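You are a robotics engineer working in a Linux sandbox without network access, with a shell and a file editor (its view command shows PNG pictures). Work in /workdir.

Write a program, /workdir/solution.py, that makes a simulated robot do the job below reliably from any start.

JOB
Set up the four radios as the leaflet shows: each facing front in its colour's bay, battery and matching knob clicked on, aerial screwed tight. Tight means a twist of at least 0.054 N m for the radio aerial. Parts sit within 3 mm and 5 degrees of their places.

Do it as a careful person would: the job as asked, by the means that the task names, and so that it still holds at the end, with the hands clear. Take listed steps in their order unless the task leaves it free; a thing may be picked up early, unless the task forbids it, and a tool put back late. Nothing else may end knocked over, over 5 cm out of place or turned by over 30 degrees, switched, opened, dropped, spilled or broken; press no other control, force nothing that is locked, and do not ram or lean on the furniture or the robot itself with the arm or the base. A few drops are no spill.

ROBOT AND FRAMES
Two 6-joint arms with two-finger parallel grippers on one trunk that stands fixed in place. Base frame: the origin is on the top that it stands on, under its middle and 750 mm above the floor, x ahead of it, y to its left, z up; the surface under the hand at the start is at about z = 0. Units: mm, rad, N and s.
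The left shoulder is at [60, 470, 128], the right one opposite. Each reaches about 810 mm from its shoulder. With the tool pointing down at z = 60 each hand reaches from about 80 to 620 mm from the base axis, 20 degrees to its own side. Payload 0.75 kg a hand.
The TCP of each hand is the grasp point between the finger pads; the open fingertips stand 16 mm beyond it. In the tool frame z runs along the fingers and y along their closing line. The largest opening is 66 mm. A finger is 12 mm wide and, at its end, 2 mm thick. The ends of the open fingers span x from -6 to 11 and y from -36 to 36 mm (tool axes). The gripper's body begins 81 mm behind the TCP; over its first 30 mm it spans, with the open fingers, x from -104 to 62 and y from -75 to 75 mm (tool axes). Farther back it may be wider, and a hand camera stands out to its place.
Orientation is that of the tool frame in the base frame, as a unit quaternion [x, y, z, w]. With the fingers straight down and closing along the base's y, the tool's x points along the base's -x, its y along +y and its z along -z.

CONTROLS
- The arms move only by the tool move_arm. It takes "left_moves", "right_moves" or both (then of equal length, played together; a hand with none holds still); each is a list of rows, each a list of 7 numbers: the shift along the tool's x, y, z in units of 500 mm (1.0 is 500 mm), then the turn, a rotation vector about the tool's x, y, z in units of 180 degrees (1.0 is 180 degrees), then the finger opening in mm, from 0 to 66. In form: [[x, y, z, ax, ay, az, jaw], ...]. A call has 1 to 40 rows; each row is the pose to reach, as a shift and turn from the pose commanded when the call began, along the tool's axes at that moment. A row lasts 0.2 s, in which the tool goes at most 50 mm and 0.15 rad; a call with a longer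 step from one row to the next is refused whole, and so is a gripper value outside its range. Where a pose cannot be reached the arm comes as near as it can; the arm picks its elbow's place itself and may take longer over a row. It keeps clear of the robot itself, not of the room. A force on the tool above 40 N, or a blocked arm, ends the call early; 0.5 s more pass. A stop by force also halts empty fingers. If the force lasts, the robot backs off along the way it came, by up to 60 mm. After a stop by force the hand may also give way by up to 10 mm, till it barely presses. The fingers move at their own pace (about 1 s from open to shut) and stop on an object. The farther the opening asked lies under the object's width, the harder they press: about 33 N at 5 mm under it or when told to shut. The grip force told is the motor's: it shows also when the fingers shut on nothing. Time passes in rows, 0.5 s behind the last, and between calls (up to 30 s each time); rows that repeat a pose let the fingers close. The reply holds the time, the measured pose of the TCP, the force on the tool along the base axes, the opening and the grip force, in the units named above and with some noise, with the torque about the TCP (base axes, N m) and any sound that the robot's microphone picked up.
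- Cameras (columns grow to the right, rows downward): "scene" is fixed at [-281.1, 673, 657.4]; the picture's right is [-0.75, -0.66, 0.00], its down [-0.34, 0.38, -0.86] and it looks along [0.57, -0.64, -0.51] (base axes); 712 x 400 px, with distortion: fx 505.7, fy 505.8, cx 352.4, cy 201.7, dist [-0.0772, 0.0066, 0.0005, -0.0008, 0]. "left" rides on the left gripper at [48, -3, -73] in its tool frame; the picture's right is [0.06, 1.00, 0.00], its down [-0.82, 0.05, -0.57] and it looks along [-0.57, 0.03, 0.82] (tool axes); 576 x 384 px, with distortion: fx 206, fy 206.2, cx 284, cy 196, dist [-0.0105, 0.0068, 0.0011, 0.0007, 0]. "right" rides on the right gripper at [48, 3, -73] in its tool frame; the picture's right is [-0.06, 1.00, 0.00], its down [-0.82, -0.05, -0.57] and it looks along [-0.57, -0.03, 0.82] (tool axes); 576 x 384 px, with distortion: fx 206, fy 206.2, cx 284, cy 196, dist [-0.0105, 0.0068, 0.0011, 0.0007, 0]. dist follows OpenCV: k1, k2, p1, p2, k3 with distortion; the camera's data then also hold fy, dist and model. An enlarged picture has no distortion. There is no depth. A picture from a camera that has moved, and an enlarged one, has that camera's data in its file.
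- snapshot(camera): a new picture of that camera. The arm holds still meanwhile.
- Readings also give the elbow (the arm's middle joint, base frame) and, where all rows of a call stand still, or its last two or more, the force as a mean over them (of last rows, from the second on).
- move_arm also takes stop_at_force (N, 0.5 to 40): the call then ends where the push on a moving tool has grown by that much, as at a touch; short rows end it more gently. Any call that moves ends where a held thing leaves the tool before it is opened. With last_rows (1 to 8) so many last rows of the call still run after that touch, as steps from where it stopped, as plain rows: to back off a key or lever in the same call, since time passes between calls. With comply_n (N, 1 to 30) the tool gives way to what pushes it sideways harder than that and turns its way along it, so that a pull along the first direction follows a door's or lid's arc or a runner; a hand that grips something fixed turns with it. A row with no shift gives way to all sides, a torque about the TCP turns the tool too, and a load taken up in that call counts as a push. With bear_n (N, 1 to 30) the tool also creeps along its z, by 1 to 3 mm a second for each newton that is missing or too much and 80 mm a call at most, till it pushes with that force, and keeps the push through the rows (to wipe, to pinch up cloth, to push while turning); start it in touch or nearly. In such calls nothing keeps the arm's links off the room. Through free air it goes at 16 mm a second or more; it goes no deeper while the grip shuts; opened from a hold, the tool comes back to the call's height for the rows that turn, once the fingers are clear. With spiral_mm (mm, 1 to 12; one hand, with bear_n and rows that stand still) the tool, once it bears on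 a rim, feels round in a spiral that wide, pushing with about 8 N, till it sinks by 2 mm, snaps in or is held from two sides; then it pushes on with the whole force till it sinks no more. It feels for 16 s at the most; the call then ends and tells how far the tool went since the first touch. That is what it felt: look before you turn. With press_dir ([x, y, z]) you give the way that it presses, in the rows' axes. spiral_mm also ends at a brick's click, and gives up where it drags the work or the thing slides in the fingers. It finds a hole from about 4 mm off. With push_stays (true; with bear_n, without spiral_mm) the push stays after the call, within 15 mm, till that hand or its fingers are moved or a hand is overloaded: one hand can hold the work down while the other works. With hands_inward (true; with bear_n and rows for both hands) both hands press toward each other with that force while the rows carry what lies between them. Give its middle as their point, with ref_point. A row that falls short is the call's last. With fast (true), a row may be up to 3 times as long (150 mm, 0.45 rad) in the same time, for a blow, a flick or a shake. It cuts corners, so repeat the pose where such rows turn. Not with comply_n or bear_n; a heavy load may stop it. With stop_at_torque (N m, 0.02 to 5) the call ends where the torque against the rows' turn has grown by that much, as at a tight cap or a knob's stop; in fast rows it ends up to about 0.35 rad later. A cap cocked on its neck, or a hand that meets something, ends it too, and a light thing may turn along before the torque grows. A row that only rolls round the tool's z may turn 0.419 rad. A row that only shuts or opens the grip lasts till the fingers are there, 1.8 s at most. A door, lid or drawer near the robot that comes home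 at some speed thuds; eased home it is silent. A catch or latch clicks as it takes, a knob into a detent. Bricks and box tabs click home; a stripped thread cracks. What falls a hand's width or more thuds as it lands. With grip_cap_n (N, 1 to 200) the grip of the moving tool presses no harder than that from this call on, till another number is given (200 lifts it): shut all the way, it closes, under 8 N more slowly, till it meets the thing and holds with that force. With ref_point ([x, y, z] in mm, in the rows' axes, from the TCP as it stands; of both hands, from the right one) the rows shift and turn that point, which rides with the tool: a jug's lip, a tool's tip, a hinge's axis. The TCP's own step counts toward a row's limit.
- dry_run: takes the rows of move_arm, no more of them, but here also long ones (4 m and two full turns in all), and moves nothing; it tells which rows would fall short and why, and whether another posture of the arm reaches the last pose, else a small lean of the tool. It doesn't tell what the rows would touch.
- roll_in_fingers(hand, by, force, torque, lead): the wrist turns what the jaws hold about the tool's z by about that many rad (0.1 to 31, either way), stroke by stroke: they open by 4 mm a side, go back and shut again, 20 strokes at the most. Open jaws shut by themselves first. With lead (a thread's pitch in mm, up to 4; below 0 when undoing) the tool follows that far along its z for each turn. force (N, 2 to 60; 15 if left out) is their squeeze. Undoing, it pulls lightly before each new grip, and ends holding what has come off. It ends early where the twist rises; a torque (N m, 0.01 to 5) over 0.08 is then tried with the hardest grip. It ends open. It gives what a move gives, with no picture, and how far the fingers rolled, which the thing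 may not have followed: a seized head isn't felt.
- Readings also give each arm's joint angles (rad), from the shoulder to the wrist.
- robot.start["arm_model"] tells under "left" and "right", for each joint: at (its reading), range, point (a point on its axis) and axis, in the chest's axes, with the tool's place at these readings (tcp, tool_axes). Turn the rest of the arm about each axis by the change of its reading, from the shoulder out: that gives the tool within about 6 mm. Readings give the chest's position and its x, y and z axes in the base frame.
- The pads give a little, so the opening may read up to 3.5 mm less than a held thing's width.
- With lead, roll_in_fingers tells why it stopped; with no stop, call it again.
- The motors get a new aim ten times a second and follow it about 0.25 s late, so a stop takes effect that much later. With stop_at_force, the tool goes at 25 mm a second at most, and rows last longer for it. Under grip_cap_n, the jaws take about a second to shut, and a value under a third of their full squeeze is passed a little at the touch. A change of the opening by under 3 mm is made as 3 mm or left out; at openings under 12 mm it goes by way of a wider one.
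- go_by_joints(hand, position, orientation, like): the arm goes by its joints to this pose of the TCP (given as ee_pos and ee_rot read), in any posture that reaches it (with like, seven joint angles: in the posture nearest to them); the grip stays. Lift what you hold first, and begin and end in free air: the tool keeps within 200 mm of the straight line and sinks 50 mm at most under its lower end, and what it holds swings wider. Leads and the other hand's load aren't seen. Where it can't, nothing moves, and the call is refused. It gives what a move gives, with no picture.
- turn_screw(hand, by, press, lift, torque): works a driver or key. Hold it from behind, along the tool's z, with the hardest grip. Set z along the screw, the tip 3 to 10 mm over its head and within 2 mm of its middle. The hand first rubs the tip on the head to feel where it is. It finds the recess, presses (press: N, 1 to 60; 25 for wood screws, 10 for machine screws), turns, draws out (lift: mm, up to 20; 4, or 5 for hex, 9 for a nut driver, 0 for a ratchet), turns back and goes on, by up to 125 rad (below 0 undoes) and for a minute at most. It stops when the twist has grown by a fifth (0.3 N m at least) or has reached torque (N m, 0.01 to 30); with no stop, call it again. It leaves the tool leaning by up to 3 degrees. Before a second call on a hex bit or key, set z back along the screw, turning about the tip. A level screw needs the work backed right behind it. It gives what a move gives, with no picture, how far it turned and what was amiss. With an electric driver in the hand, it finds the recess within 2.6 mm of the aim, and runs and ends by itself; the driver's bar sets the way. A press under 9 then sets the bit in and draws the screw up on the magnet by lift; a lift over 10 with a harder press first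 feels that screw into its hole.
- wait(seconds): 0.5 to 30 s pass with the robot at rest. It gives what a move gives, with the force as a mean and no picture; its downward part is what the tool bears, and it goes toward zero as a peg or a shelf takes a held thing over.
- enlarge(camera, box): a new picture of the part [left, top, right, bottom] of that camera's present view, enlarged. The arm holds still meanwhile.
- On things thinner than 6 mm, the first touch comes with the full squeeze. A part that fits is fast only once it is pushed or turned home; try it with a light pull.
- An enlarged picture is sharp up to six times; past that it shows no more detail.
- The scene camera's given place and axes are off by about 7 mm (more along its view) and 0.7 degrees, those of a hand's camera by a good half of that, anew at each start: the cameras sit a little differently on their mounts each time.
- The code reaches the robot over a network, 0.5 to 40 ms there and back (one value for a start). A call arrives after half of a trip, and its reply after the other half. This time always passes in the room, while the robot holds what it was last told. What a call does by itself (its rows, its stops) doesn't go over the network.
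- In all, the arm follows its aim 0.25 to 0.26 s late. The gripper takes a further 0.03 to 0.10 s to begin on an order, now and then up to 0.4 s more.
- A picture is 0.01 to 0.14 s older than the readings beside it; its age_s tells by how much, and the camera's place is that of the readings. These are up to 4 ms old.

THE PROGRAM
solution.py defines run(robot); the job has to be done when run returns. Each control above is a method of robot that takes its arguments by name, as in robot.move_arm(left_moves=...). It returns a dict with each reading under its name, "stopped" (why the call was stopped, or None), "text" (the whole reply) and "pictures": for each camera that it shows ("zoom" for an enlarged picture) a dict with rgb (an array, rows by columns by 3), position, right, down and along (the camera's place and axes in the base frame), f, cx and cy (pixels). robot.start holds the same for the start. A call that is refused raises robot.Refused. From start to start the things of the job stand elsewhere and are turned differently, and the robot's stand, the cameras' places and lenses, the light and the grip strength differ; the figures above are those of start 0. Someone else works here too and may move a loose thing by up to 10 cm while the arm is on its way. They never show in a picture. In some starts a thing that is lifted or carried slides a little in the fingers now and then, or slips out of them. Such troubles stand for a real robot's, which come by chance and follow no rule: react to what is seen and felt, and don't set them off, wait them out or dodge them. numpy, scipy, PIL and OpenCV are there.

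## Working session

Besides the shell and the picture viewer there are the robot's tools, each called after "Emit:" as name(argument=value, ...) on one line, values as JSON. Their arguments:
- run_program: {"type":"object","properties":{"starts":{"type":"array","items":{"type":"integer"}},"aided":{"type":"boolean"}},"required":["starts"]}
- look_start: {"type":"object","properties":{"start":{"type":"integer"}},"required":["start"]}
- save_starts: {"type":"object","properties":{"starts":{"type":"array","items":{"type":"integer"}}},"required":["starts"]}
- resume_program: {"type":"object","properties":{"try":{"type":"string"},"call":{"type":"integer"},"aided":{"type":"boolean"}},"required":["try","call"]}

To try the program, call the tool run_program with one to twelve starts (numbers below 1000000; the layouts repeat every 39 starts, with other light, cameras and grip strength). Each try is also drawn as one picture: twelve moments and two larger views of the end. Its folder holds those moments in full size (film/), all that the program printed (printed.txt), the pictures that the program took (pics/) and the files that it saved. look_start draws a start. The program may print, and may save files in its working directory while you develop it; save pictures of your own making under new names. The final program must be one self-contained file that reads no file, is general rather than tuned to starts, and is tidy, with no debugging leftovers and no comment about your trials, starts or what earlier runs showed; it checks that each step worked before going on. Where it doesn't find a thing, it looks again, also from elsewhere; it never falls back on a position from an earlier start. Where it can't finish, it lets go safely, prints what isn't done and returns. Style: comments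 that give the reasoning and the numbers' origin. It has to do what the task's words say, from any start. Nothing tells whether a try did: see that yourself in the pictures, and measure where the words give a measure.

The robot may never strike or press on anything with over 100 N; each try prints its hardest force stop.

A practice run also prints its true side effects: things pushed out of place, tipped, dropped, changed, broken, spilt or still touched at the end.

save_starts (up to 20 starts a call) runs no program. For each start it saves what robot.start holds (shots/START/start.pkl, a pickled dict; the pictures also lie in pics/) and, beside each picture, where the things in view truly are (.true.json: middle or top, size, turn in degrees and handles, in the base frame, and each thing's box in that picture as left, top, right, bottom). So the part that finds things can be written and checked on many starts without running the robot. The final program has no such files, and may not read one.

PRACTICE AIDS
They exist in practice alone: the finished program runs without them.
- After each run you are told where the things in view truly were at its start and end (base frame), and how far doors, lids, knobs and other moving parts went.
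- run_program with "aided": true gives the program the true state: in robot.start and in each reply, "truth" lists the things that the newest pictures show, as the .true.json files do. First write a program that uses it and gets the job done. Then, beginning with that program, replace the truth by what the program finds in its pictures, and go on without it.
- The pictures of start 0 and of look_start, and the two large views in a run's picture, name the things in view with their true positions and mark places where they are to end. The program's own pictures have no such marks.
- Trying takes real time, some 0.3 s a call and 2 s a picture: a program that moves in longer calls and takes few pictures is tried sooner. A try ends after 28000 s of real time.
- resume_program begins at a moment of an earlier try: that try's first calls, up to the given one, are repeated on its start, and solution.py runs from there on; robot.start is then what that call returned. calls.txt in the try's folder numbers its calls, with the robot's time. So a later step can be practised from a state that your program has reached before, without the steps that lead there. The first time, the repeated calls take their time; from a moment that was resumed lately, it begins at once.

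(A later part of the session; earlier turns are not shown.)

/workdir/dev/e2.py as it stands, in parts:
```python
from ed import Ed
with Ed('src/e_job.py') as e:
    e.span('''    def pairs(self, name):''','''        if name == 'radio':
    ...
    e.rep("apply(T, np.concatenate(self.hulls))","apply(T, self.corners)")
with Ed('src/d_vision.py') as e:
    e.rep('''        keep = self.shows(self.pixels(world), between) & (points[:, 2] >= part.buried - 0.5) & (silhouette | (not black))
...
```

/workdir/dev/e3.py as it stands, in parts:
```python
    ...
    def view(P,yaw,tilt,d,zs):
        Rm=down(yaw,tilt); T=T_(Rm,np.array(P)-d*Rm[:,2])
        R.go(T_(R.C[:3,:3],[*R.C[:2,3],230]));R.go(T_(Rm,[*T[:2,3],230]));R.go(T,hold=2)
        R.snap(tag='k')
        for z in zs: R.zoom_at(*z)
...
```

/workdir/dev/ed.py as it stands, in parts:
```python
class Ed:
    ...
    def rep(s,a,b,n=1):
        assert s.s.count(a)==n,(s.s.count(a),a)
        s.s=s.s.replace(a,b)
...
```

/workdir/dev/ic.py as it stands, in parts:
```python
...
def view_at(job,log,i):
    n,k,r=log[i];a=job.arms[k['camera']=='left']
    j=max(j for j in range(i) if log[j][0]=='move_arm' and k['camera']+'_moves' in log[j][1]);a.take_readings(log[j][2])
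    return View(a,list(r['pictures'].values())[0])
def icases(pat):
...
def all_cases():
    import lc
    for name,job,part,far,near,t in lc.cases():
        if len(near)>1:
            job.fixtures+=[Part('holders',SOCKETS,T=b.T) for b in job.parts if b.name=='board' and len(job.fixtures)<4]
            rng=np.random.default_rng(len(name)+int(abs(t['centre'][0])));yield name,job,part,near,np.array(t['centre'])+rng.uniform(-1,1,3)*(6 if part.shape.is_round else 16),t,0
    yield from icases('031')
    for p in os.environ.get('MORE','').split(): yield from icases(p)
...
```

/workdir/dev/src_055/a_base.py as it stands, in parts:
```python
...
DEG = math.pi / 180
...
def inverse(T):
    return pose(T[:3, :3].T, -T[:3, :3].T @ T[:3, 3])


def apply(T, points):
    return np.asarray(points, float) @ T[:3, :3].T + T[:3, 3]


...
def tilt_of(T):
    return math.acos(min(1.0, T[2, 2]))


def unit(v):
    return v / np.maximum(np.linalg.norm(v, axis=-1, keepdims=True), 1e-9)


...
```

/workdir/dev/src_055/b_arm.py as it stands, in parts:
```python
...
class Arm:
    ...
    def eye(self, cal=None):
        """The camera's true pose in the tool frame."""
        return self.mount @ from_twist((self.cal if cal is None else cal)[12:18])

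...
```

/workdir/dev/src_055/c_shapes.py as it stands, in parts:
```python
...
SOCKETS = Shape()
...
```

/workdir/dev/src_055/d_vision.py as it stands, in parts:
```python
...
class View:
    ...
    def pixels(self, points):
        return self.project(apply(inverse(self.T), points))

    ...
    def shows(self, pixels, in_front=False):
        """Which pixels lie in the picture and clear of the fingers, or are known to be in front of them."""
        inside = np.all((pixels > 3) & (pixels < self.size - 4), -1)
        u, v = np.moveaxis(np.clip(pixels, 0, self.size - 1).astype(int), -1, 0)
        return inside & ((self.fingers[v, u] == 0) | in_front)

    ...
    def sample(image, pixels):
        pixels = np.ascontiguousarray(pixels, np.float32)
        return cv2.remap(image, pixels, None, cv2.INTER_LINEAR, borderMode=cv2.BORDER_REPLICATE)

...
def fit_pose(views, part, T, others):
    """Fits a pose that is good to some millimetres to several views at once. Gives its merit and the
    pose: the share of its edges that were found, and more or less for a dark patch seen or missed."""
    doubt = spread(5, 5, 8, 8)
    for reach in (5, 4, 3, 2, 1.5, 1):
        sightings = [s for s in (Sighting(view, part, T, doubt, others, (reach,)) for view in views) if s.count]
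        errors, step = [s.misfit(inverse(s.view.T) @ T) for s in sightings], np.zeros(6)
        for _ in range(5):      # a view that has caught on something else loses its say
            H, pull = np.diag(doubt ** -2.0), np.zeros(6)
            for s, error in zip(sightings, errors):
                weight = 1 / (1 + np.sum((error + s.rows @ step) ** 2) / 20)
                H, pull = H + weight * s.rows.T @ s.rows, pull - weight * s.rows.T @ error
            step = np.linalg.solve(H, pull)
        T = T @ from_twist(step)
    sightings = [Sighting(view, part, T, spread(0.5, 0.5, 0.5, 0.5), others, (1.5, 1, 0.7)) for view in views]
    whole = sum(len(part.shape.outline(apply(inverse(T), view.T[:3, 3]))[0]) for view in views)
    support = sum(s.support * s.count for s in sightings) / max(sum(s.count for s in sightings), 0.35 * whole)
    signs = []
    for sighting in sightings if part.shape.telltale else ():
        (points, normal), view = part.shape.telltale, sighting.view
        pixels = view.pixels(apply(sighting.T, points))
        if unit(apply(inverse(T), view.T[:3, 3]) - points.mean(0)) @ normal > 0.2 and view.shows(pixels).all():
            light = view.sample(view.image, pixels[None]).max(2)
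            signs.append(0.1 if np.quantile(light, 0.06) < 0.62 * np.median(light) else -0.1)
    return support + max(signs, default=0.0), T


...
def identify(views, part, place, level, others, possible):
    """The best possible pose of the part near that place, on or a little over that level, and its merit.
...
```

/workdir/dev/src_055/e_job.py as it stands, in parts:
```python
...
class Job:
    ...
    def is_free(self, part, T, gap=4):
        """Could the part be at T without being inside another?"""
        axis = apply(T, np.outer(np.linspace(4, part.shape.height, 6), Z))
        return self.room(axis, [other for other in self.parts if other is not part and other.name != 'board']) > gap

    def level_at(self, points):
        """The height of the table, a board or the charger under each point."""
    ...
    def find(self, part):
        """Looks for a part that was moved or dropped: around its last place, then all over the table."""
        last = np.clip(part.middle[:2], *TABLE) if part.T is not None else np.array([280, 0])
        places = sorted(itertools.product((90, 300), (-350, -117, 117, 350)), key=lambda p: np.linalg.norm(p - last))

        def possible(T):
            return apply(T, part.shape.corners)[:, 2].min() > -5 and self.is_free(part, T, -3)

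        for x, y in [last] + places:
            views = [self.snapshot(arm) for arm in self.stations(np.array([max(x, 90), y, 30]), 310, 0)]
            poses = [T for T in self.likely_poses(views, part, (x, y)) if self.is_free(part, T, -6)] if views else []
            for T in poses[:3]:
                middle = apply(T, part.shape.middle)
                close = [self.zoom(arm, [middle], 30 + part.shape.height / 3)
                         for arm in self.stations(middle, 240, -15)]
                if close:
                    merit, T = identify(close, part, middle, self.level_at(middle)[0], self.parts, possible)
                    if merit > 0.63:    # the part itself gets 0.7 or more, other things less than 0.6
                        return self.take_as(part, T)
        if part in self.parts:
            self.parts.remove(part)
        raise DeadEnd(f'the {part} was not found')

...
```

```bash
cd /workdir; cat src/b_arm.py
```

```text
# ---------------------------------------------------------------- one arm

JOINTS = [0, 1, 3, 4, 5, 6]     # the third of the seven readings is no joint
WRIST = 200.0                   # from the wrist's centre to the TCP (arm model)
STRETCH = 600.0                 # shoulder to wrist: 606 when straight, less a margin
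ELBOW_CRANK = 0.197             # the elbow's reading when the arm is straight (arm model)
BENDS = (25 * DEG, 118 * DEG)   # of the wrist: straight it is singular, and its stop is at 126 degrees
ROLL_LIMIT = 164 * DEG          # the robot allows the last joint 170 degrees each way
FINGERTIP = 16.0
PAD_X = 2.6                     # the middle of the pads lies this far along the tool's x
# Friction holds a joint until its command leads by about this much. These are three quarters of
# the measured leads, so that making up for them errs on the short side.
PLAY = np.array([0.17, 0.80, 0.50, 0.18, 0.28, 0.20]) * DEG
STIFFNESS = np.array([120, 120, 120, 50, 55, 13]) * 1000.0      # N mm/rad, measured by pushing on the table


class Chain:
    """The nominal kinematics given in robot.start."""

    def __init__(self, start, side):
        model, chest = start['arm_model'][side], np.array(start['chest position'])
        # The left arm is the right one's mirror image; its joints are counted the other way to treat both alike.
        self.sense = np.array([-1, 1, 1, -1, 1, -1]) if side == 'left' else np.ones(6)
        self.at = self.angles(model['at'])
        self.points = np.array(model['point'])[JOINTS] + chest
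        self.axes = unit(np.array(model['axis'])[JOINTS]) * self.sense[:, None]
        self.tool = axes_pose(model['tool_axes'], model['tcp'] + chest)
        self.shoulder = self.points[1]

    def angles(self, readings):
        return np.array(readings)[JOINTS] * self.sense

    def forward(self, q):
        """The tool's pose, and each joint's axis and a point on it."""
        T, axes, points = np.eye(4), [], []
        for axis, point, angle in zip(self.axes, self.points, q - self.at):
            axes.append(T[:3, :3] @ axis)
            points.append(apply(T, point))
            R = turn(axis * angle)
            T = T @ pose(R, point - R @ point)
        return T @ self.tool, np.array(axes), np.array(points)

    def solve(self, goal, q):
        """Joint angles for a pose, by Newton's method from q."""
        for _ in range(40):
            T, axes, points = self.forward(q)
            spin = to_twist(goal @ inverse(T))[3:]
            error = np.r_[goal[:3, 3] - T[:3, 3], WRIST * spin]
            if np.abs(error).max() < 2e-3:
                break
            J = np.r_[np.cross(axes, T[:3, 3] - points).T, WRIST * axes.T]
            step = np.linalg.solve(J.T @ J + np.eye(6), J.T @ error)
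            q = q + step / max(1.0, np.abs(step).max() / 0.4)
        return q

    def overhang(self, q):
        """How far the hand hangs out from the shoulder and elbow (m): their load goes with it."""
        T, axes, points = self.forward(q)
        return np.array([axes[j] @ np.cross(T[:3, 3] - points[j], -Z) if j in (1, 2) else 0.0
                         for j in range(6)]) / 1000


class Arm:
    """Moves one hand to true poses, given a calibration of its readings."""

    # The calibration: joint offsets, shift and turn of the arm's foot, shift and turn of the camera
    # on its mount, sag of shoulder and elbow per metre of overhang. SPREAD is what to expect of each.
    SPREAD = np.r_[[2.5 * DEG] * 6, [6.0] * 3, [0.7 * DEG] * 3, [4.0] * 3, [0.5 * DEG] * 3, [1.5 * DEG] * 2]

    def __init__(self, robot, side):
        self.robot, self.side = robot, side
        self.sign = 1 if side == 'left' else -1
        self.chain = Chain(robot.start, side)
        self.cal = np.zeros(len(self.SPREAD))
        self.sounds = []            # heard since the present step began
        self.take_readings(robot.start)
        self.mount = inverse(self.read) @ camera_pose(robot.start['pictures'][side])
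        self.jaw = 66.0
        self.held = None
        self.white = None           # the table's colour in this camera
        self.mount_misfit = None    # how well a pose of the camera explains the fingers' edges
        self.forget_command()

    def take_readings(self, reply):
        side = self.side
        self.read = pose(Rotation.from_quat(reply[side + '_ee_rot']).as_matrix(), reply[side + '_ee_pos'])
        # The pose is read more finely than the joints, so their angles are worked out from it.
        self.q = self.chain.solve(self.read, self.chain.angles(reply[side + '_joint angles']))
        self.force = np.array(reply[side + '_wrist_force'])
        self.width = reply[side + '_gripper_width']
        self.reply = reply
        self.sounds += re.findall(r'\b(snap|click|pop)\b', reply['text'])

    @property
    def clicked(self):
        """A push fit snaps as it takes, and pops as it comes off again."""
        return bool(self.sounds) and self.sounds[-1] != 'pop'

    @property
    def lead(self):
        """By how much the joints' commands are ahead of their readings, apart from the play."""
        return self.aim_q - self.q - self.play * PLAY

    def forget_command(self):
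        """Rows count from the commanded pose, which is never told; after a stop it is near the tool."""
        self.aim, self.aim_q, self.play = self.read.copy(), self.q.copy(), np.zeros(6)

    def offsets(self, q, cal):
        return cal[:6] + np.r_[0, cal[18:20], 0, 0, 0] * self.chain.overhang(q)

    def foot(self, cal):
        return shift(*self.chain.shoulder) @ from_twist(cal[6:12]) @ shift(*-self.chain.shoulder)

    def tool_at(self, q, cal=None):
        cal = self.cal if cal is None else cal
        return self.foot(cal) @ self.chain.forward(q + self.offsets(q, cal))[0]

    def eye(self, cal=None):
        """The camera's true pose in the tool frame."""
        return self.mount @ from_twist((self.cal if cal is None else cal)[12:18])

    @property
    def tool(self):
        return self.tool_at(self.q)

    def joints_for(self, goal, near=None):
        """Readings at which the tool is truly at goal: near given ones, else elbow up, wrist unwound."""
        if near is None:
            out = goal[:3, 3] - WRIST * goal[:3, 2] - self.chain.shoulder
            bearing = math.atan2(out[1], out[0])
            bend = math.acos(min(np.linalg.norm(out) / 606, 0.995))
            shoulder = math.acos(unit(out)[2]) - bend - ELBOW_CRANK
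            elbow = 2 * bend + ELBOW_CRANK
            seed = np.array([bearing, shoulder, elbow, 0.0, math.pi - shoulder - elbow,
                             wrap(bearing - yaw_of(goal) + math.pi)])
        else:
            seed = near + self.offsets(near, self.cal)
        true = self.chain.solve(inverse(self.foot(self.cal)) @ goal, seed)
        q = true - self.offsets(true - self.offsets(true, self.cal), self.cal)
        if near is None:
            q[5] = wrap(q[5])
        return q

    def stretch(self, goal):
        return np.linalg.norm(apply(goal, -WRIST * Z) - apply(self.foot(self.cal), self.chain.shoulder))

    def bend(self, goal):
        """About the angle between forearm and fingers. Upper arm and forearm are of nearly one length."""
        out = apply(goal, -WRIST * Z) - apply(self.foot(self.cal), self.chain.shoulder)
        forearm = turn(unit(np.cross(Z, out)) * math.acos(min(np.linalg.norm(out) / 606, 1))) @ unit(out)
        return math.acos(np.clip(forearm @ goal[:3, 2], -1, 1))

    def reaches(self, goal):
        """Can the hand take this pose, however it is tilted, with every joint well within its range?"""
        if not (130 < self.stretch(goal) < STRETCH and BENDS[0] < self.bend(goal) < BENDS[1]):
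            return False
        q = self.joints_for(goal)
        return abs(q[3]) < 100 * DEG and q[4] > 0 and abs(q[5]) < ROLL_LIMIT

    def roll_at(self, goal):
        """About what the last joint reads at a pose with the fingers down."""
        out = goal[:3, 3] - apply(self.foot(self.cal), self.chain.shoulder)
        return wrap(math.atan2(out[1], out[0]) - yaw_of(goal) + math.pi - self.cal[5])

    def tip(self):
        """The end of the fingers or the foot of what they hold, in the tool frame."""
        if self.held is None:
            return FINGERTIP * Z
        return self.held.in_hand[:3, 3]

    def leaned(self, goal):
        """The pose itself, or, if that is beyond the arm, leaned outward about its tip just enough."""
        tip = apply(goal, self.tip())
        axis = unit(np.cross(tip - self.chain.shoulder, Z))
        step = shift(*tip) @ pose(turn(axis * 0.25 * DEG)) @ shift(*-tip)
        for _ in range(200):
            if self.stretch(goal) <= STRETCH and self.bend(goal) <= BENDS[1]:
                break
            goal = step @ goal
        return goal

    def rows(self, aims, jaw):
        twists = [to_twist(inverse(self.aim) @ T) for T in aims]
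        return {self.side + '_moves': [[float(v) for v in (*t[:3] / 500, *t[3:] / math.pi, jaw)] for t in twists]}

    def may_go(self, goal, opening):
        """Asks the robot whether it would let the hand come down to goal and stray 6 mm from there."""
        ends = [self.joints_for(shift(*d) @ goal) for d in (70 * Z, 35 * Z, 6 * X, 6 * Y, -6 * X, -6 * Y, -4 * Z)]
        way = list(np.linspace(self.q, ends[0], 7)[1:-1])
        aims = [self.chain.forward(q + self.lead)[0] for q in way + ends]
        text = self.robot.dry_run(**self.rows(aims, opening))['text']
        return all(int(row) <= len(way) for row in re.findall(r'\d+', text.split('(')[0]))

    def send(self, aims, **options):
        """Plays commanded poses as rows. False if the robot ended the call early."""
        for first in range(0, len(aims), 40):
            part = aims[first:first + 40]
            self.take_readings(self.robot.move_arm(**self.rows(part, self.jaw), **options))
            if self.reply['stopped'] or 'out of reach' in self.reply['text']:
                self.forget_command()
                return False
            self.aim = part[-1]
            self.aim_q = self.chain.solve(self.aim, self.q)
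        return True

    def command(self, path):
        """Plays a list of commanded joint angles, in rows of 48 mm and 0.145 rad at most."""
        aims, last = [], self.aim
        for q in path:
            aim = self.chain.forward(q)[0]
            step = to_twist(inverse(last) @ aim)
            count = math.ceil(max(np.linalg.norm(step[:3]) / 48, np.linalg.norm(step[3:]) / 0.145, 0.5))
            aims += [last @ from_twist(step * (k + 1) / count) for k in range(count)]
            last = aim
        return self.send(aims)

    def follow(self, path, least=0.05 * DEG):
        """Leads the joints through a list of readings. A joint that turns back is first taken across
        its play, or the joints would set off one after the other and the tool would swerve."""
        lead, wanted, commands = self.lead, self.q.copy(), []
        for q in path:
            moves = np.abs(q - wanted) > least
            self.play = np.where(moves, np.sign(q - wanted), self.play)
            wanted = np.where(moves, q, wanted)
            commands.append(wanted + lead + self.play * PLAY)
        return self.command(commands)

    def move(self, goal, pace=35.0):
        """Straight to a true pose, at pace mm a row, easing in and out."""
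        goal, here = self.leaned(goal), self.tool
        end = self.joints_for(goal)
        end[5] = np.clip(end[5], -ROLL_LIMIT - 3 * DEG, ROLL_LIMIT + 3 * DEG)
        way = goal[:3, 3] - here[:3, 3]
        angle = max(abs(end[5] - self.q[5]), np.linalg.norm(to_twist(inverse(here) @ goal)[3:]))
        count = math.ceil(1.3 * max(np.linalg.norm(way) / pace, angle / 0.13, 0.5))
        path, q = [], self.q
        for s in np.arange(1, count) / count:
            s -= 0.5 * math.sin(2 * math.pi * s) / (2 * math.pi)
            T = self.tool_at(self.q + s * (end - self.q))
            q = self.joints_for(self.leaned(pose(T[:3, :3], here[:3, 3] + s * way)), q)
            path.append(q)
        return self.follow(path + [end])

    def swing(self, goal):
        """To goal by the joints, ending elbow up. From a straight arm, rows may bend the elbow either way."""
        q, like = self.joints_for(goal), np.zeros(7)
        T, like[JOINTS] = self.chain.forward(q)[0], q * self.chain.sense
        quaternion = Rotation.from_matrix(T[:3, :3]).as_quat()
        self.take_readings(self.robot.go_by_joints(hand=self.side, position=T[:3, 3].tolist(),
                                                   orientation=quaternion.tolist(), like=like.tolist()))
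        self.forget_command()

    def miss(self, goal):
        """What the tip lacks of its place at the tool pose goal: shift and turn along the base axes."""
        here = self.tool
        return np.r_[apply(goal, self.tip()) - apply(here, self.tip()), to_twist(goal @ inverse(here))[3:]]

    def nudge(self, goal):
        """One small step toward goal. A joint goes on in its last direction exactly but turns back
        only roughly, so turning back has to earn its cost."""
        within = np.array([0.45, 0.45, 2.0, 0.6 * DEG, 0.6 * DEG, 0.6 * DEG])    # errors that count alike
        _, axes, points = self.chain.forward(self.q)
        J = np.r_[np.cross(axes, apply(self.read, self.tip()) - points).T, axes.T] / within[:, None]
        error, best = self.miss(goal) / within, None
        for back in itertools.product((False, True), repeat=6):
            signs = np.where(self.play < 0, -1, 1) * np.where(back, -1, 1)
            sizes, rest = nnls(np.r_[J * signs, np.eye(6) / DEG * 0.5], np.r_[error, np.zeros(6)])
            cost = rest ** 2 + np.dot(back, [1, 1, 3, 1, 3, 0.5])
            if best is None or cost < best[0]:
                best = cost, sizes * signs
        return self.follow([self.q + best[1]], least=0.01 * DEG)

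    def glide(self, goal, touch=math.inf):
        """Sinks to goal in steps of 3 mm, steering on the way: joints that keep moving hold a line far
        better than joints that are corrected from rest. Ends early once the tool bears touch N more."""
        height, free = -self.miss(goal)[2], self.force[2]
        for above in np.linspace(height, 0, max(1, round(height / 3)) + 1)[1:]:
            if not self.nudge(self.leaned(shift(z=above) @ goal)) or self.force[2] - free > touch:
                break

    def land(self, goal):
        """Sinks to goal, or up to 10 mm beyond, until the hand stands still and bears on something. The
        last step is taken back, so that little push is left when the fingers open or shut."""
        free = self.force[2]
        for above in np.arange(-self.miss(goal)[2] - 2.5, -10, -2.5):
            height, aim = self.tool[2, 3], self.aim_q
            self.nudge(self.leaned(shift(z=above) @ goal))
            # Friction alone can look like a light touch, so one counts only near the goal.
            is_still = height - self.tool[2, 3] < 1.0
            if self.force[2] - free > ((2.5 if above < 4 else 7) if is_still else 12):
                self.command([aim])
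                break

    def leads(self, force):
        """By how much the joints' commands have to lead for the tip to push straight down with that force.
        A command that only lay deeper would make the soft joints push outward too."""
        _, axes, points = self.chain.forward(self.q)
        return np.cross(axes, apply(self.read, self.tip()) - points) @ -Z * force / STIFFNESS

    def ease(self):
        """Takes back a push that is left in the command, or the hand would drop when it lets go. It goes by
        halves: the joints are up to twice as stiff on the way back, and a pull would undo a click."""
        for _ in range(4):
            if self.force[2] > 4:
                self.command([self.aim_q - self.leads((self.force[2] - 1) / 2)])

    def push(self, goal, force):
        """Pushes down toward goal, harder by steps, until something clicks or bears force N."""
        lead, load, height = self.lead, 0.0, math.inf
        for _ in range(30):
            done = self.clicked     # the click comes a millimetre or two before the end
            before, height = height, -self.miss(goal)[2]
            load += 3.0 if before - height < 1 else 0.0
            q = self.joints_for(self.leaned(shift(z=height - 2) @ goal), self.q)
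            if not self.command([q + lead + self.leads(load)]):
                return
            if done or self.force[2] > force or load > 1.5 * force or height < -6:
                break
        self.play[:] = 0
        self.command([self.q + lead])

    def press(self, force, seconds=2.4, **options):
        """Creeps along the tool's z until it pushes with that force."""
        self.send([self.aim] * round(seconds / 0.2), bear_n=force, **options)
        self.forget_command()

    def roll(self, angle, step=0.4, **options):
        """Turns the last joint alone, by step a row, so that the hand keeps its place. Gives how far it got."""
        before, count = self.q[5], math.ceil(abs(angle) / step)
        self.play[5] = np.sign(angle)
        self.send([self.aim @ pose(turn(Z * angle * (k + 1) / count)) for k in range(count)], **options)
        return self.q[5] - before

    def grip(self, opening):
        self.jaw = float(opening)
        self.send([self.aim] * 2)
```

```bash
cd /workdir/dev; cat ic.py; echo ----; cat s2.py; echo ---; cat events.py; ls ../runs | sed 's/_start.*//' | uniq -c | tail -25 | tr '\n' ' '
```

```text
# close-view cases (true and false) from runs with IDENT lines
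from lib import *
import re
def job_at(st,states,call):
    S=pickle.loads(states[call]);job=Job(FakeRobot(st))
    job.parts=[Part(p['name'],SH[p['name']]) for p in S['parts']]
    for p,dd in zip(job.parts,S['parts']):
        p.__dict__.update(dd);p.home=None if dd['home'] is None else job.parts[dd['home']]
    job.charger=job.parts[0];job.fixtures+=[Part('holders',SOCKETS,T=b.T) for b in job.parts if b.name=='board']
    for a,dd in zip(job.arms,S['arms']): a.__dict__.update(dd);a.held=None if dd['held'] is None else job.parts[dd['held']]
    return job
def view_at(job,log,i):
    n,k,r=log[i];a=job.arms[k['camera']=='left']
    j=max(j for j in range(i) if log[j][0]=='move_arm' and k['camera']+'_moves' in log[j][1]);a.take_readings(log[j][2])
    return View(a,list(r['pictures'].values())[0])
def icases(pat):
    for d in sorted(glob.glob(f'/workdir/runs/{pat}*')):
        run=os.path.basename(d);st,log,_=load(run);states=pickle.load(open(d+'/states.pkl','rb'))[1];lost=None
        for line in open(d+'/log.txt'):
            m=re.match(r'\[(\d+)\] +MISHAP the (.*) is not where',line)
            if m:
                c=int(m.group(1))-1;job=job_at(st,states,c)
                j=max(j for j in range(c+1) if log[j][0]=='move_arm');side='left' if 'left_moves' in log[j][1] else 'right'
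                lost=min((i for i,p in enumerate(job.parts) if str(p)==m.group(2)),key=lambda i:(job.parts[i].in_hand is None)*np.linalg.norm(job.parts[i].T[:2,3]-log[j][2][side+'_ee_pos'][:2]))
            m=re.match(r'\[(\d+)\] +IDENT (\d) views merit (\S+)',line)
            if m:
                c=int(m.group(1));job=job_at(st,states,c-1);idx=[i for i in range(c) if log[i][0]=='enlarge'][-int(m.group(2)):]
                V=[view_at(job,log,i) for i in idx];part=job.parts[lost]
                if len(V)<2: continue
                A=np.zeros((3,3));b=np.zeros(3)
                for v in V:
                    r=unit(v.T[:3,:3]@np.r_[(v.size/2-v.centre)/v.focal,1]);P=np.eye(3)-np.outer(r,r);A+=P;b+=P@v.T[:3,3]
                mid=np.linalg.solve(A,b);truth=None
                for t in log[idx[0]][2]['truth']+log[idx[-1]][2]['truth']:
                    if part.name in t['name'].split()[-1] and (part.colour or '') in t['name'] and np.linalg.norm(t['centre']-mid)<45:
                        if not any(np.linalg.norm(o.middle-t['centre'])<22 for o in job.parts if o is not part and o.name==part.name): truth=t
                yield f'{run}.{c}',job,part,V,mid,truth,float(m.group(3))
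def all_cases():
    import lc
    for name,job,part,far,near,t in lc.cases():
        if len(near)>1:
            job.fixtures+=[Part('holders',SOCKETS,T=b.T) for b in job.parts if b.name=='board' and len(job.fixtures)<4]
            rng=np.random.default_rng(len(name)+int(abs(t['centre'][0])));yield name,job,part,near,np.array(t['centre'])+rng.uniform(-1,1,3)*(6 if part.shape.is_round else 16),t,0
    yield from icases('031')
    for p in os.environ.get('MORE','').split(): yield from icases(p)
if __name__=='__main__':
    for name,job,part,V,mid,t,m in all_cases(): print(name,part,len(V),mid.round(),t and (np.round(t['centre']),t['tilt']),m)
----
from ic import *
import json,time
st,log,_=load('056_start24');states=pickle.load(open('/workdir/runs/056_start24/states.pkl','rb'))[1]
call=int(re.search(r'\[(\d+)\] install battery',open('/workdir/runs/056_start24/log.txt').read()).group(1))
job=job_at(st,states,call);arm=job.arms[0]
def pic(i):
    f=glob.glob(f'/workdir/runs/055_start24/pics/{i:03d}_*.png')[0];d=json.load(open(f[:-3]+'json'));d['rgb']=cv2.imread(f)[:,:,::-1]
    arm.width=65.8;arm.q=Arm.joints_for(arm,camera_pose(d)@inverse(arm.mount));return View(arm,d)
part=min((p for p in job.parts if p.name=='battery'),key=lambda p:np.linalg.norm(p.middle[:2]-(297,-252)))
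T0=part.T.copy();part.buried=0
V=[pic(i) for i in (354,358,363,368)]
def possible(T): return apply(T, part.shape.corners)[:, 2].min() > -5 and job.is_free(part, T, -3)
if __name__=='__main__':
    print(part.middle)
    m,T=identify(V,part,part.middle,9,job.parts,possible);print(m,apply(T,part.shape.middle),to_twist(inverse(T0)@T))
    fine=[EdgeMap(v,part,job.parts,2.0) for v in V]
    print('sweep',sweep(fine,part,T,np.zeros((1,3)))[0],'fit',fit_pose(V,part,T,job.parts)[0])
    m2,T2=fit_pose(V,part,T0,job.parts);print('from true',m2,sweep(fine,part,T2,np.zeros((1,3)))[0],to_twist(inverse(T0)@T2))
    ims=[overlay(v,[(part,T)],job.parts) for v in V]+[overlay(v,[(part,T2)],job.parts) for v in V]+[(np.dstack([v.tint('grey')]*3)*255).astype(np.uint8) for v in V]
    montage(ims,'/workdir/pics/a.png',cols=4,scale=0.8)
---
import pickle,sys,glob,re,numpy as np
np.set_printoptions(suppress=True,precision=0)
def events(d):
    st,log,notes=pickle.load(open(d+'/rec.pkl','rb'));_,states=pickle.load(open(d+'/states.pkl','rb'))
    known={};out=[];rel=None;pos={s:np.array(st[s+'_ee_pos']) for s in('left','right')};recent=None
    for i,(n,k,r) in enumerate(log):
        if not states.get(i): continue
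        S=pickle.loads(states[i]);H=[(a['side'],S['parts'][a['held']]) for a in S['arms'] if a['held'] is not None]
        for s in pos:
            if s+'_ee_pos' in r: pos[s]=np.array(r[s+'_ee_pos'])
        if H: recent=(i,H[0])
        for t in r.get('truth') or []:
            nm=t['name'];c=np.array(t['centre']);w=nm.split()
            if not any(x in nm for x in('crew radio','knob','charger','battery','aerial')) or 'leaflet' in nm: continue
            mine=recent and i-recent[0]<(40 if w[-1]=='aerial' else 3) and w[-1]==recent[1][1]['name'] and w[0]==(recent[1][1]['colour'] or 'radio') and np.linalg.norm((c-pos[recent[1][0]])[:2])<32
            K=known.setdefault(nm,[])
            if mine:
                if n=='move_arm' and H:
                    dz=pos[H[0][0]][2]-c[2]
                    if rel is not None and abs(dz-rel)>4.5: out.append((i+1,f'SLID {nm} {dz-rel:.0f} at {c} tilt {t.get("tilt")}'))
                    rel=dz
                if not any(np.abs(c-o).max()<=1 for o in K): K.append(c)
                continue
            full=4 if nm in('radio battery','radio aerial') else 2 if 'board' in nm else 1
            if any(np.abs(c-o).max()<=3.5 for o in K): continue
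            if len(K)>=full and i>2: out.append((i+1,f'MOVED {nm} {min(K,key=lambda o:np.linalg.norm(c-o))} -> {c} yaw {t.get("yaw")} tilt {t.get("tilt")}'))
            K.append(c)
        if not H: rel=None
    txt=open(d+'/log.txt').read()
    for l in txt.split('\n'):
        if re.search(r'!!|FOUND|MISHAP|TURN|IDENT|DROP|picked False|Trouble:|Error|Lost:|NOTE',l) and not re.search(r"heard: snap.\]$|torque grew|since the first touch|raise |r=f",l):
            m=re.match(r'\[(\d+)\]\s*(.*)',l);out.append((int(m[1]),re.sub(' +',' ',m[2])[:170]) if m else (9999,l[:150]))
    print('==',d.split('/')[-1],'done',txt.count('  done'),'spirals',txt.count('spiral_mm'),'pushes',txt.count(' push '),'calls',len(log))
    for i,e in sorted(out)[:int(sys.argv[2]) if len(sys.argv)>2 else 12]: print('  ',i,e)
for d in sorted(glob.glob(f'/workdir/runs/{sys.argv[1]}*')): events(d)
      1 033       4 034       8 035       1 036      10 037       1 038       1 039       1 040      10 041       1 042       1 043      12 044       1 045      12 046      12 047       8 048       1 049       1 050       1 051       1 052      12 053       1 054      10 055       3 056       1 057 
```

```bash
cd /workdir/dev; python - <<'E'
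from ed import Ed
with Ed('src/e_job.py') as e:
    e.rep("""        def possible(T):
            return apply(T, part.shape.corners)[:, 2].min() > -5 and self.is_free(part, T, -3)

""","""        around = self.parts + [thing for thing in self.fixtures if thing.shape is SOCKETS]

        def possible(T):
            return apply(T, part.shape.corners)[:, 2].min() > -5 and self.is_free(part, T, -3)

""")
    e.rep("""key=lambda p: np.linalg.norm(p - last))

        around""","""key=lambda p: np.linalg.norm(p - last))
        around""")
    e.rep("self.level_at(middle)[0], self.parts, possible)","self.level_at(middle)[0], around, possible)")
with Ed('src/d_vision.py') as e:
    e.rep("""        if unit(apply(inverse(T), view.T[:3, 3]) - points.mean(0)) @ normal > 0.2 and view.shows(pixels).all():
            light = view.sample(view.image, pixels[None]).max(2)
            signs.append(0.1 if np.quantile(light, 0.06) < 0.62 * np.median(light) else -0.1)
""","""        facing = unit(apply(inverse(T), view.T[:3, 3]) - points.mean(0)) @ normal
        if facing > 0.2 and view.shows(pixels).all():
            light = view.sample(view.image, pixels[None]).max(2)
            if np.quantile(light, 0.06) < 0.62 * np.median(light):
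                signs.append(0.1)
            elif facing > 0.35:     # seen more nearly edge on, it may blur away
                signs.append(-0.1)
""")
E
cat lib.py | head -30; cat > it4.py <<'E'
from ic import *
for k,(name,job,part,V,mid,t,m0) in enumerate(all_cases()):
    if k%2!=int(sys.argv[1]) or part.name not in sys.argv[2]: continue
    O=job.parts+[f for f in job.fixtures if f.name=='holders']
    m,T=identify(V,part,mid,job.level_at(mid)[0],O,lambda T:apply(T,np.concatenate(part.shape.hulls))[:,2].min()>-5 and job.is_free(part,T,-3))
    if T is None: T=np.eye(4)
    print('T' if t else 'F',name,part.name,'%.2f'%m,'(%.2f)'%m0,(apply(T,part.shape.middle)-(t['centre'] if t else mid)).round(),'tilt %.0f'%(tilt_of(T)/DEG),t and t['tilt'],flush=True)
E
./build.sh; cat > /tmp/r.sh <<'E'
cd /workdir/dev; export OMP_NUM_THREADS=1 OPENBLAS_NUM_THREADS=1 MORE="046 047 048 053 056"
python it4.py 0 "battery knob aerial radio" > /tmp/it4_0.txt 2>&1 &
python it4.py 1 "battery knob aerial radio" > /tmp/it4_1.txt 2>&1; wait
E
bash /tmp/r.sh; cat /tmp/it4_?.txt | sort -k3,3 -k1,1 -k4,4n
```

```text
import pickle,sys,glob,os
sys.path.insert(0,'/workdir/dev')
from mont import montage
for _f in sorted(glob.glob('/workdir/src/*.py')): exec(compile(open(_f).read(),_f,'exec'))
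np.set_printoptions(suppress=True,linewidth=220,precision=2)
def load(r): return pickle.load(open(f'/workdir/runs/{r}/rec.pkl','rb'))
class FakeRobot:
    def __init__(s,st): s.start=st
def draw(view,pts,col=(255,0,255),im=None,k=1):
    if im is None: im=cv2.resize(np.clip(view.image*150,0,255).astype(np.uint8),None,fx=k,fy=k,interpolation=cv2.INTER_CUBIC)
    for u,v in pts:
        if -5<u<view.size[0]+5 and -5<v<view.size[1]+5: cv2.circle(im,(int(round(((u+.5)*k-.5)*16)),int(round(((v+.5)*k-.5)*16))),9,col,-1,cv2.LINE_AA,4)
    return im
def overlay(view,items,others=(),k=1):
    im=draw(view,[],k=k)
    for part,T in items:
        P=view.outline(part,T,others)[0];draw(view,view.pixels(apply(T,P)),im=im,k=k)
    return im
def truth_of(st,log):
    th={}
    for r in [st]+[l[2] for l in log]:
        for t in r.get('truth') or []: th.setdefault((t['name'],round(t['centre'][0]/20),round(t['centre'][1]/20)),t)
    return list(th.values())
SH=dict(radio=RADIO,battery=BATTERY,knob=KNOB,aerial=AERIAL,charger=CHARGER,board=BOARD)
def revive(st,log,n):
    arm=Arm(FakeRobot(st),n['side']);arm.cal=n['cal'];arm.white=n['white'];arm.q=n['q'];arm.width=n['width']
    v=View(arm,list(log[n['idx']][2]['pictures'].values())[0]);p=Part(n['name'],SH[n['name']],n['colour'],n['T']);p.buried=n['buried']
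    O=[]
    for a,c,T,h in n['others']: o=Part(a,SH[a],c,T);o.in_hand=h;O.append(o)
    return v,p,O
2174 solution.py
                                                ^^^^^^^^^^^^^^^^^^^^
                                                ^^^^^^^^^^^^^^^^^^^^
                                             ~~~~~~~~~^^^^^^
                                             ~~~~~~~~~^^^^^^
                                        ~~~~~~~~~^^^^^^^^^^^^^
                                        ~~~~~~~~~^^^^^^^^^^^^^
F 031_start9.1640 aerial 0.00 (0.56) [-300.  215.  -44.] tilt 0 None
F 031_start9.1746 aerial 0.11 (0.35) [ -8. -15.  26.] tilt 49 None
F 031_start9.1626 aerial 0.12 (0.73) [-17.  11.  24.] tilt 114 None
F 031_start9.1609 aerial 0.24 (0.35) [16. -8. -5.] tilt 93 None
F 031_start9.1492 aerial 0.28 (0.49) [ -7. -11.   1.] tilt 92 None
F 031_start3.1467 aerial 0.29 (0.41) [-2.  0. 10.] tilt 88 None
F 031_start9.1583 aerial 0.29 (0.47) [-2. -6. -9.] tilt 88 None
F 031_start9.1509 aerial 0.30 (0.35) [ -2.  14. -12.] tilt 87 None
F 031_start9.1665 aerial 0.31 (0.46) [ -3.  11. -13.] tilt 90 None
F 031_start9.1566 aerial 0.33 (0.39) [ 8. 10. -3.] tilt 90 None
F 031_start9.1549 aerial 0.35 (0.48) [ -3.  -2. -15.] tilt 91 None
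F 031_start3.1267 aerial 0.36 (0.30) [-0.  3. -2.] tilt 88 None
F 031_start3.1477 aerial 0.79 (0.91) [ 0. -2. -0.] tilt 90 None
F 031_start9.1414 aerial 0.81 (0.41) [-15. -36.   5.] tilt 90 None
T 031_start9.1374 aerial 0.59 (0.69) [13.  2.  0.] tilt 89 90
T 031_start9.1440 aerial 0.63 (0.67) [13.  2. -1.] tilt 87 90
T 031_start9.1400 aerial 0.66 (0.68) [13.  1. -0.] tilt 90 90
T 031_start9.1457 aerial 0.70 (0.40) [12.  2.  2.] tilt 89 90
T 031_start3.1237 aerial 0.77 (0.48) [ 1. -2.  3.] tilt 107 107
T 031_start3.1251 aerial 0.79 (0.37) [ 2. -2.  3.] tilt 107 107
T 4.0 aerial 0.80 (0.00) [ 2. -1.  1.] tilt 90 90
T 031_start3.1293 aerial 0.85 (0.94) [ 2. -2.  3.] tilt 107 107
T 031_start3.883 aerial 0.86 (0.95) [6. 0. 3.] tilt 90 90
T 6.0 aerial 0.86 (0.00) [10. -2.  0.] tilt 90 90
T 031_start9.1763 aerial 0.87 (0.97) [11.  1.  0.] tilt 90 90
T 8.0 aerial 0.88 (0.00) [-5.  2.  1.] tilt 90 90
T 031_start3.1062 aerial 0.90 (0.95) [6. 0. 2.] tilt 110 109
T 2.0 aerial 0.90 (0.00) [-1.  3.  1.] tilt 90 90
T 3.1 aerial 0.90 (0.00) [ 6. -0.  3.] tilt 91 90
T 9.0 aerial 0.90 (0.00) [ 7. -1.  0.] tilt 90 90
F 031_start9.669 battery 0.00 (0.42) [-270. -390.   12.] tilt 0 None
F 031_start9.757 battery 0.21 (0.23) [-23. -20.   7.] tilt 65 None
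F 031_start9.745 battery 0.31 (0.24) [6. 7. 8.] tilt 14 None
F 031_start9.629 battery 0.32 (0.35) [25.  2.  8.] tilt 2 None
F 031_start9.404 battery 0.37 (0.52) [-23.  14.  17.] tilt 120 None
F 031_start9.736 battery 0.37 (0.34) [ 8.  1. 11.] tilt 1 None
F 031_start9.814 battery 0.38 (0.40) [-16. -21.  10.] tilt 74 None
F 031_start9.858 battery 0.38 (0.62) [-17.   2.  12.] tilt 71 None
F 031_start9.899 battery 0.39 (0.47) [18.  6. -6.] tilt 91 None
F 031_start9.682 battery 0.47 (0.60) [-4.  6. -6.] tilt 85 None
F 031_start9.709 battery 0.48 (0.60) [-19.  16.  23.] tilt 88 None
F 031_start9.698 battery 0.50 (0.56) [ -9. -18.  10.] tilt 84 None
F 031_start9.395 battery 0.51 (0.56) [-24. -10.  10.] tilt 87 None
F 031_start9.714 battery 0.57 (0.48) [-12.   8. -29.] tilt 88 None
F 031_start9.838 battery 0.57 (0.53) [-17. -24.  15.] tilt 91 None
T 031_start9.847 battery 0.63 (0.50) [ 9. 37.  9.] tilt 60 14
T 031_start9.877 battery 0.65 (0.70) [ 9. 37.  9.] tilt 61 14
T 8.4 battery 0.69 (0.00) [-7.  2.  1.] tilt 0 0
T 4.2 battery 0.77 (0.00) [ 4. -1.  3.] tilt 102 102
T 1.4 battery 0.79 (0.00) [ 1.  1. -3.] tilt 93 90
T 2.3 battery 0.80 (0.00) [-4.  4.  1.] tilt 40 40
T 031_start3.459 battery 0.82 (0.74) [ 2. -0.  4.] tilt 0 0
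T 031_start9.638 battery 0.83 (0.40) [11. -1.  2.] tilt 29 29
T 031_start9.823 battery 0.83 (0.43) [10. -1.  1.] tilt 28 29
T 031_start9.656 battery 0.84 (0.39) [11. -1.  1.] tilt 29 29
T 031_start9.616 battery 0.85 (0.51) [11. -1.  1.] tilt 29 29
T 031_start9.886 battery 0.85 (0.68) [10. -1.  1.] tilt 29 29
T 4.3 battery 0.85 (0.00) [ 3. -0.  1.] tilt 82 82
T 9.3 battery 0.85 (0.00) [ 9. -1. -0.] tilt 90 90
T 031_start9.808 battery 0.86 (0.69) [10. 63.  3.] tilt 28 14
T 3.4 battery 0.86 (0.00) [ 2. -4.  1.] tilt 91 90
T 031_start9.415 battery 0.89 (0.96) [ 5. -1.  2.] tilt 102 103
T 031_start1.432 battery 0.90 (0.95) [4. 3. 1.] tilt 97 97
T 031_start4.524 battery 0.94 (1.00) [ 4. -1.  1.] tilt 90 90
    V=[view_at(job,log,i) for i in idx];part=job.parts[lost]
    V=[view_at(job,log,i) for i in idx];part=job.parts[lost]
    for k,(name,job,part,V,mid,t,m0) in enumerate(all_cases()):
    for k,(name,job,part,V,mid,t,m0) in enumerate(all_cases()):
    for p in os.environ.get('MORE','').split(): yield from icases(p)
    for p in os.environ.get('MORE','').split(): yield from icases(p)
TypeError: list indices must be integers or slices, not NoneType
TypeError: list indices must be integers or slices, not NoneType
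F 031_start4.984 knob 0.28 (0.39) [1. 2. 1.] tilt 127 None
F 031_start4.966 knob 0.35 (0.35) [ 2. -2. -4.] tilt 93 None
F 031_start4.957 knob 0.36 (0.35) [-2. -3. -6.] tilt 87 None
F 031_start4.1002 knob 0.41 (0.65) [ 4.  3. 12.] tilt 165 None
F 031_start4.993 knob 0.42 (0.38) [ 3.  2. -5.] tilt 67 None
T 8.2 knob 0.75 (0.00) [-7.  1. -0.] tilt 91 90
T 6.2 knob 0.79 (0.00) [10. -1.  1.] tilt 0 0
T 3.2 knob 0.84 (0.00) [ 6. -1.  3.] tilt 1 0
T 8.3 knob 0.85 (0.00) [-6.  2.  0.] tilt 0 0
T 2.2 knob 0.88 (0.00) [-3.  2.  1.] tilt 90 90
T 1.2 knob 0.89 (0.00) [2. 1. 1.] tilt 87 88
T 1.3 knob 0.89 (0.00) [2. 1. 1.] tilt 88 88
T 9.2 knob 0.90 (0.00) [ 8. -1.  2.] tilt 88 88
T 031_start3.624 knob 0.91 (0.83) [6. 1. 5.] tilt 86 87
T 4.1 knob 0.91 (0.00) [ 4. -1.  2.] tilt 90 90
T 031_start3.684 knob 0.92 (0.95) [5. 0. 2.] tilt 0 0
T 031_start3.760 knob 0.92 (0.97) [ 2. -1.  3.] tilt 0 0
T 031_start4.738 knob 0.92 (0.94) [ 2. -0. -0.] tilt 1 0
T 031_start4.855 knob 0.92 (0.96) [ 4. -0.  0.] tilt 0 0
T 031_start4.888 knob 0.92 (0.96) [ 4. -1.  1.] tilt 0 0
T 031_start4.922 knob 0.92 (0.95) [ 4. -0.  0.] tilt 0 0
T 031_start9.1004 knob 0.95 (1.07) [11. -1.  1.] tilt 90 90
T 6.3 knob 0.95 (0.00) [ 9. -1.  2.] tilt 180 180
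T 031_start4.1061 knob 0.96 (1.06) [ 2. -1.  1.] tilt 87 88
T 031_start4.678 knob 0.97 (1.06) [ 2. -0.  4.] tilt 87 87
T 3.3 knob 0.97 (0.00) [ 3. -4.  3.] tilt 180 180
  File "/workdir/dev/it4.py", line 2, in <module>
  File "/workdir/dev/it4.py", line 2, in <module>
  File "/workdir/dev/ic.py", line 28, in icases
  File "/workdir/dev/ic.py", line 28, in icases
  File "/workdir/dev/ic.py", line 45, in all_cases
  File "/workdir/dev/ic.py", line 45, in all_cases
T 031_start3.94 radio 0.72 (0.30) [ 6. -1.  3.] tilt 0 0
T 3.6 radio 0.72 (0.00) [ 5. -1.  1.] tilt 0 0
T 031_start1.323 radio 0.74 (0.88) [2. 3. 1.] tilt 0 0
T 031_start9.140 radio 0.75 (0.87) [ 6. -3.  1.] tilt 0 0
T 031_start3.104 radio 0.76 (0.87) [ 5. -1.  3.] tilt 0 0
T 031_start1.175 radio 0.77 (0.30) [2. 3. 2.] tilt 25 25
T 031_start1.185 radio 0.77 (0.32) [2. 4. 2.] tilt 25 25
T 031_start1.218 radio 0.77 (0.35) [2. 4. 2.] tilt 25 25
T 031_start1.200 radio 0.78 (0.24) [2. 4. 2.] tilt 25 25
T 031_start4.236 radio 0.79 (0.91) [ 4. -0.  0.] tilt 0 0
T 031_start4.119 radio 0.80 (0.91) [ 3. -1. -0.] tilt 0 0
T 031_start9.288 radio 0.82 (0.91) [11. -2. -0.] tilt 0 0
T 9.5 radio 0.82 (0.00) [ 7. -0.  1.] tilt 90 90
T 1.6 radio 0.84 (0.00) [ 4.  3. -0.] tilt 91 90
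T 2.5 radio 0.84 (0.00) [-1.  4.  0.] tilt 89 89
T 6.6 radio 0.84 (0.00) [ 8. -2.  1.] tilt 90 90
T 8.6 radio 0.84 (0.00) [-5.  2.  1.] tilt 94 94
T 4.4 radio 0.86 (0.00) [ 3. -0.  1.] tilt 90 90
Traceback (most recent call last):
Traceback (most recent call last):
```

```bash
cd /workdir/dev; python - <<'E'
s=open('ic.py').read()
s=s.replace("MISHAP the (.*) is not where","MISHAP the (.*) is not (?:where|in the f|to be)")
s=s.replace("V=[view_at(job,log,i) for i in idx];part=job.parts[lost]","if lost is None: continue\n                V=[view_at(job,log,i) for i in idx];part=job.parts[min(lost,len(job.parts)-1)]")
s=s.replace("    import lc\n","    if os.environ.get('ONLY'):\n        for p in os.environ['ONLY'].split(): yield from icases(p)\n        return\n    import lc\n")
open('ic.py','w').write(s)
E
cat > /tmp/r.sh <<'E'
cd /workdir/dev; export OMP_NUM_THREADS=1 OPENBLAS_NUM_THREADS=1 ONLY="046 047 048 053 056"
python it4.py 0 "battery knob aerial radio" > /tmp/it4_0.txt 2>&1 &
python it4.py 1 "battery knob aerial radio" > /tmp/it4_1.txt 2>&1; wait
E
timeout 560 bash /tmp/r.sh; cat /tmp/it4_?.txt | sort -k3,3 -k1,1 -k4,4n
```

```text
                                         ^^^^^^^^^^^^^^^^^^^^
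                                         ^^^^^^^^^^^^^^^^^^^^
                                        ~~~~~~~~~^^^^^^^^^^^^^
                                        ~~~~~~~~~^^^^^^^^^^^^^
F 046_start122.907 aerial 0.18 (0.00) [16. -5. 54.] tilt 34 None
F 046_start122.938 aerial 0.22 (0.23) [-3.  8. -1.] tilt 86 None
F 046_start122.964 aerial 0.24 (0.24) [-5.  5.  5.] tilt 89 None
F 046_start122.1018 aerial 0.25 (0.27) [ -4. -12. -16.] tilt 89 None
F 046_start122.919 aerial 0.30 (0.12) [ 11. -13.  24.] tilt 87 None
F 046_start122.1004 aerial 0.36 (0.23) [-1.  4. -2.] tilt 84 None
F 046_start122.1051 aerial 0.92 (0.92) [-3.  0. -7.] tilt 89 None
T 046_start118.765 aerial 0.83 (0.84) [ 1.  3. -1.] tilt 91 90
T 047_start134.330 battery 0.78 (0.71) [-5. -1.  3.] tilt 0 0
T 047_start133.404 battery 0.89 (0.84) [-1.  4.  2.] tilt 0 0
    lost=min((i for i,p in enumerate(job.parts) if str(p)==m.group(2)),key=lambda i:(job.parts[i].in_hand is None)*np.linalg.norm(job.parts[i].T[:2,3]-log[j][2][side+'_ee_pos'][:2]))
    lost=min((i for i,p in enumerate(job.parts) if str(p)==m.group(2)),key=lambda i:(job.parts[i].in_hand is None)*np.linalg.norm(job.parts[i].T[:2,3]-log[j][2][side+'_ee_pos'][:2]))
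    for k,(name,job,part,V,mid,t,m0) in enumerate(all_cases()):
    for k,(name,job,part,V,mid,t,m0) in enumerate(all_cases()):
    for p in os.environ['ONLY'].split(): yield from icases(p)
    for p in os.environ['ONLY'].split(): yield from icases(p)
ValueError: min() iterable argument is empty
ValueError: min() iterable argument is empty
T 047_start135.727 knob 0.36 (0.32) [ 16. -36.  -7.] tilt 86 88
T 047_start135.745 knob 0.38 (0.31) [ 15. -37.  -6.] tilt 101 88
T 047_start135.762 knob 0.68 (0.55) [11. -1.  2.] tilt 87 88
T 047_start130.600 knob 0.90 (0.90) [-4.  6.  1.] tilt 0 0
T 047_start131.616 knob 0.94 (0.93) [-2.  2.  1.] tilt 0 0
  File "/workdir/dev/it4.py", line 2, in <module>
  File "/workdir/dev/it4.py", line 2, in <module>
  File "/workdir/dev/ic.py", line 24, in icases
  File "/workdir/dev/ic.py", line 24, in icases
  File "/workdir/dev/ic.py", line 41, in all_cases
  File "/workdir/dev/ic.py", line 41, in all_cases
T 046_start119.120 radio 0.76 (0.76) [-0.  4.  2.] tilt 0 0
T 046_start121.107 radio 0.78 (0.78) [3. 0. 1.] tilt 0 0
T 046_start123.105 radio 0.78 (0.78) [10. -3.  2.] tilt 0 0
Traceback (most recent call last):
Traceback (most recent call last):
```

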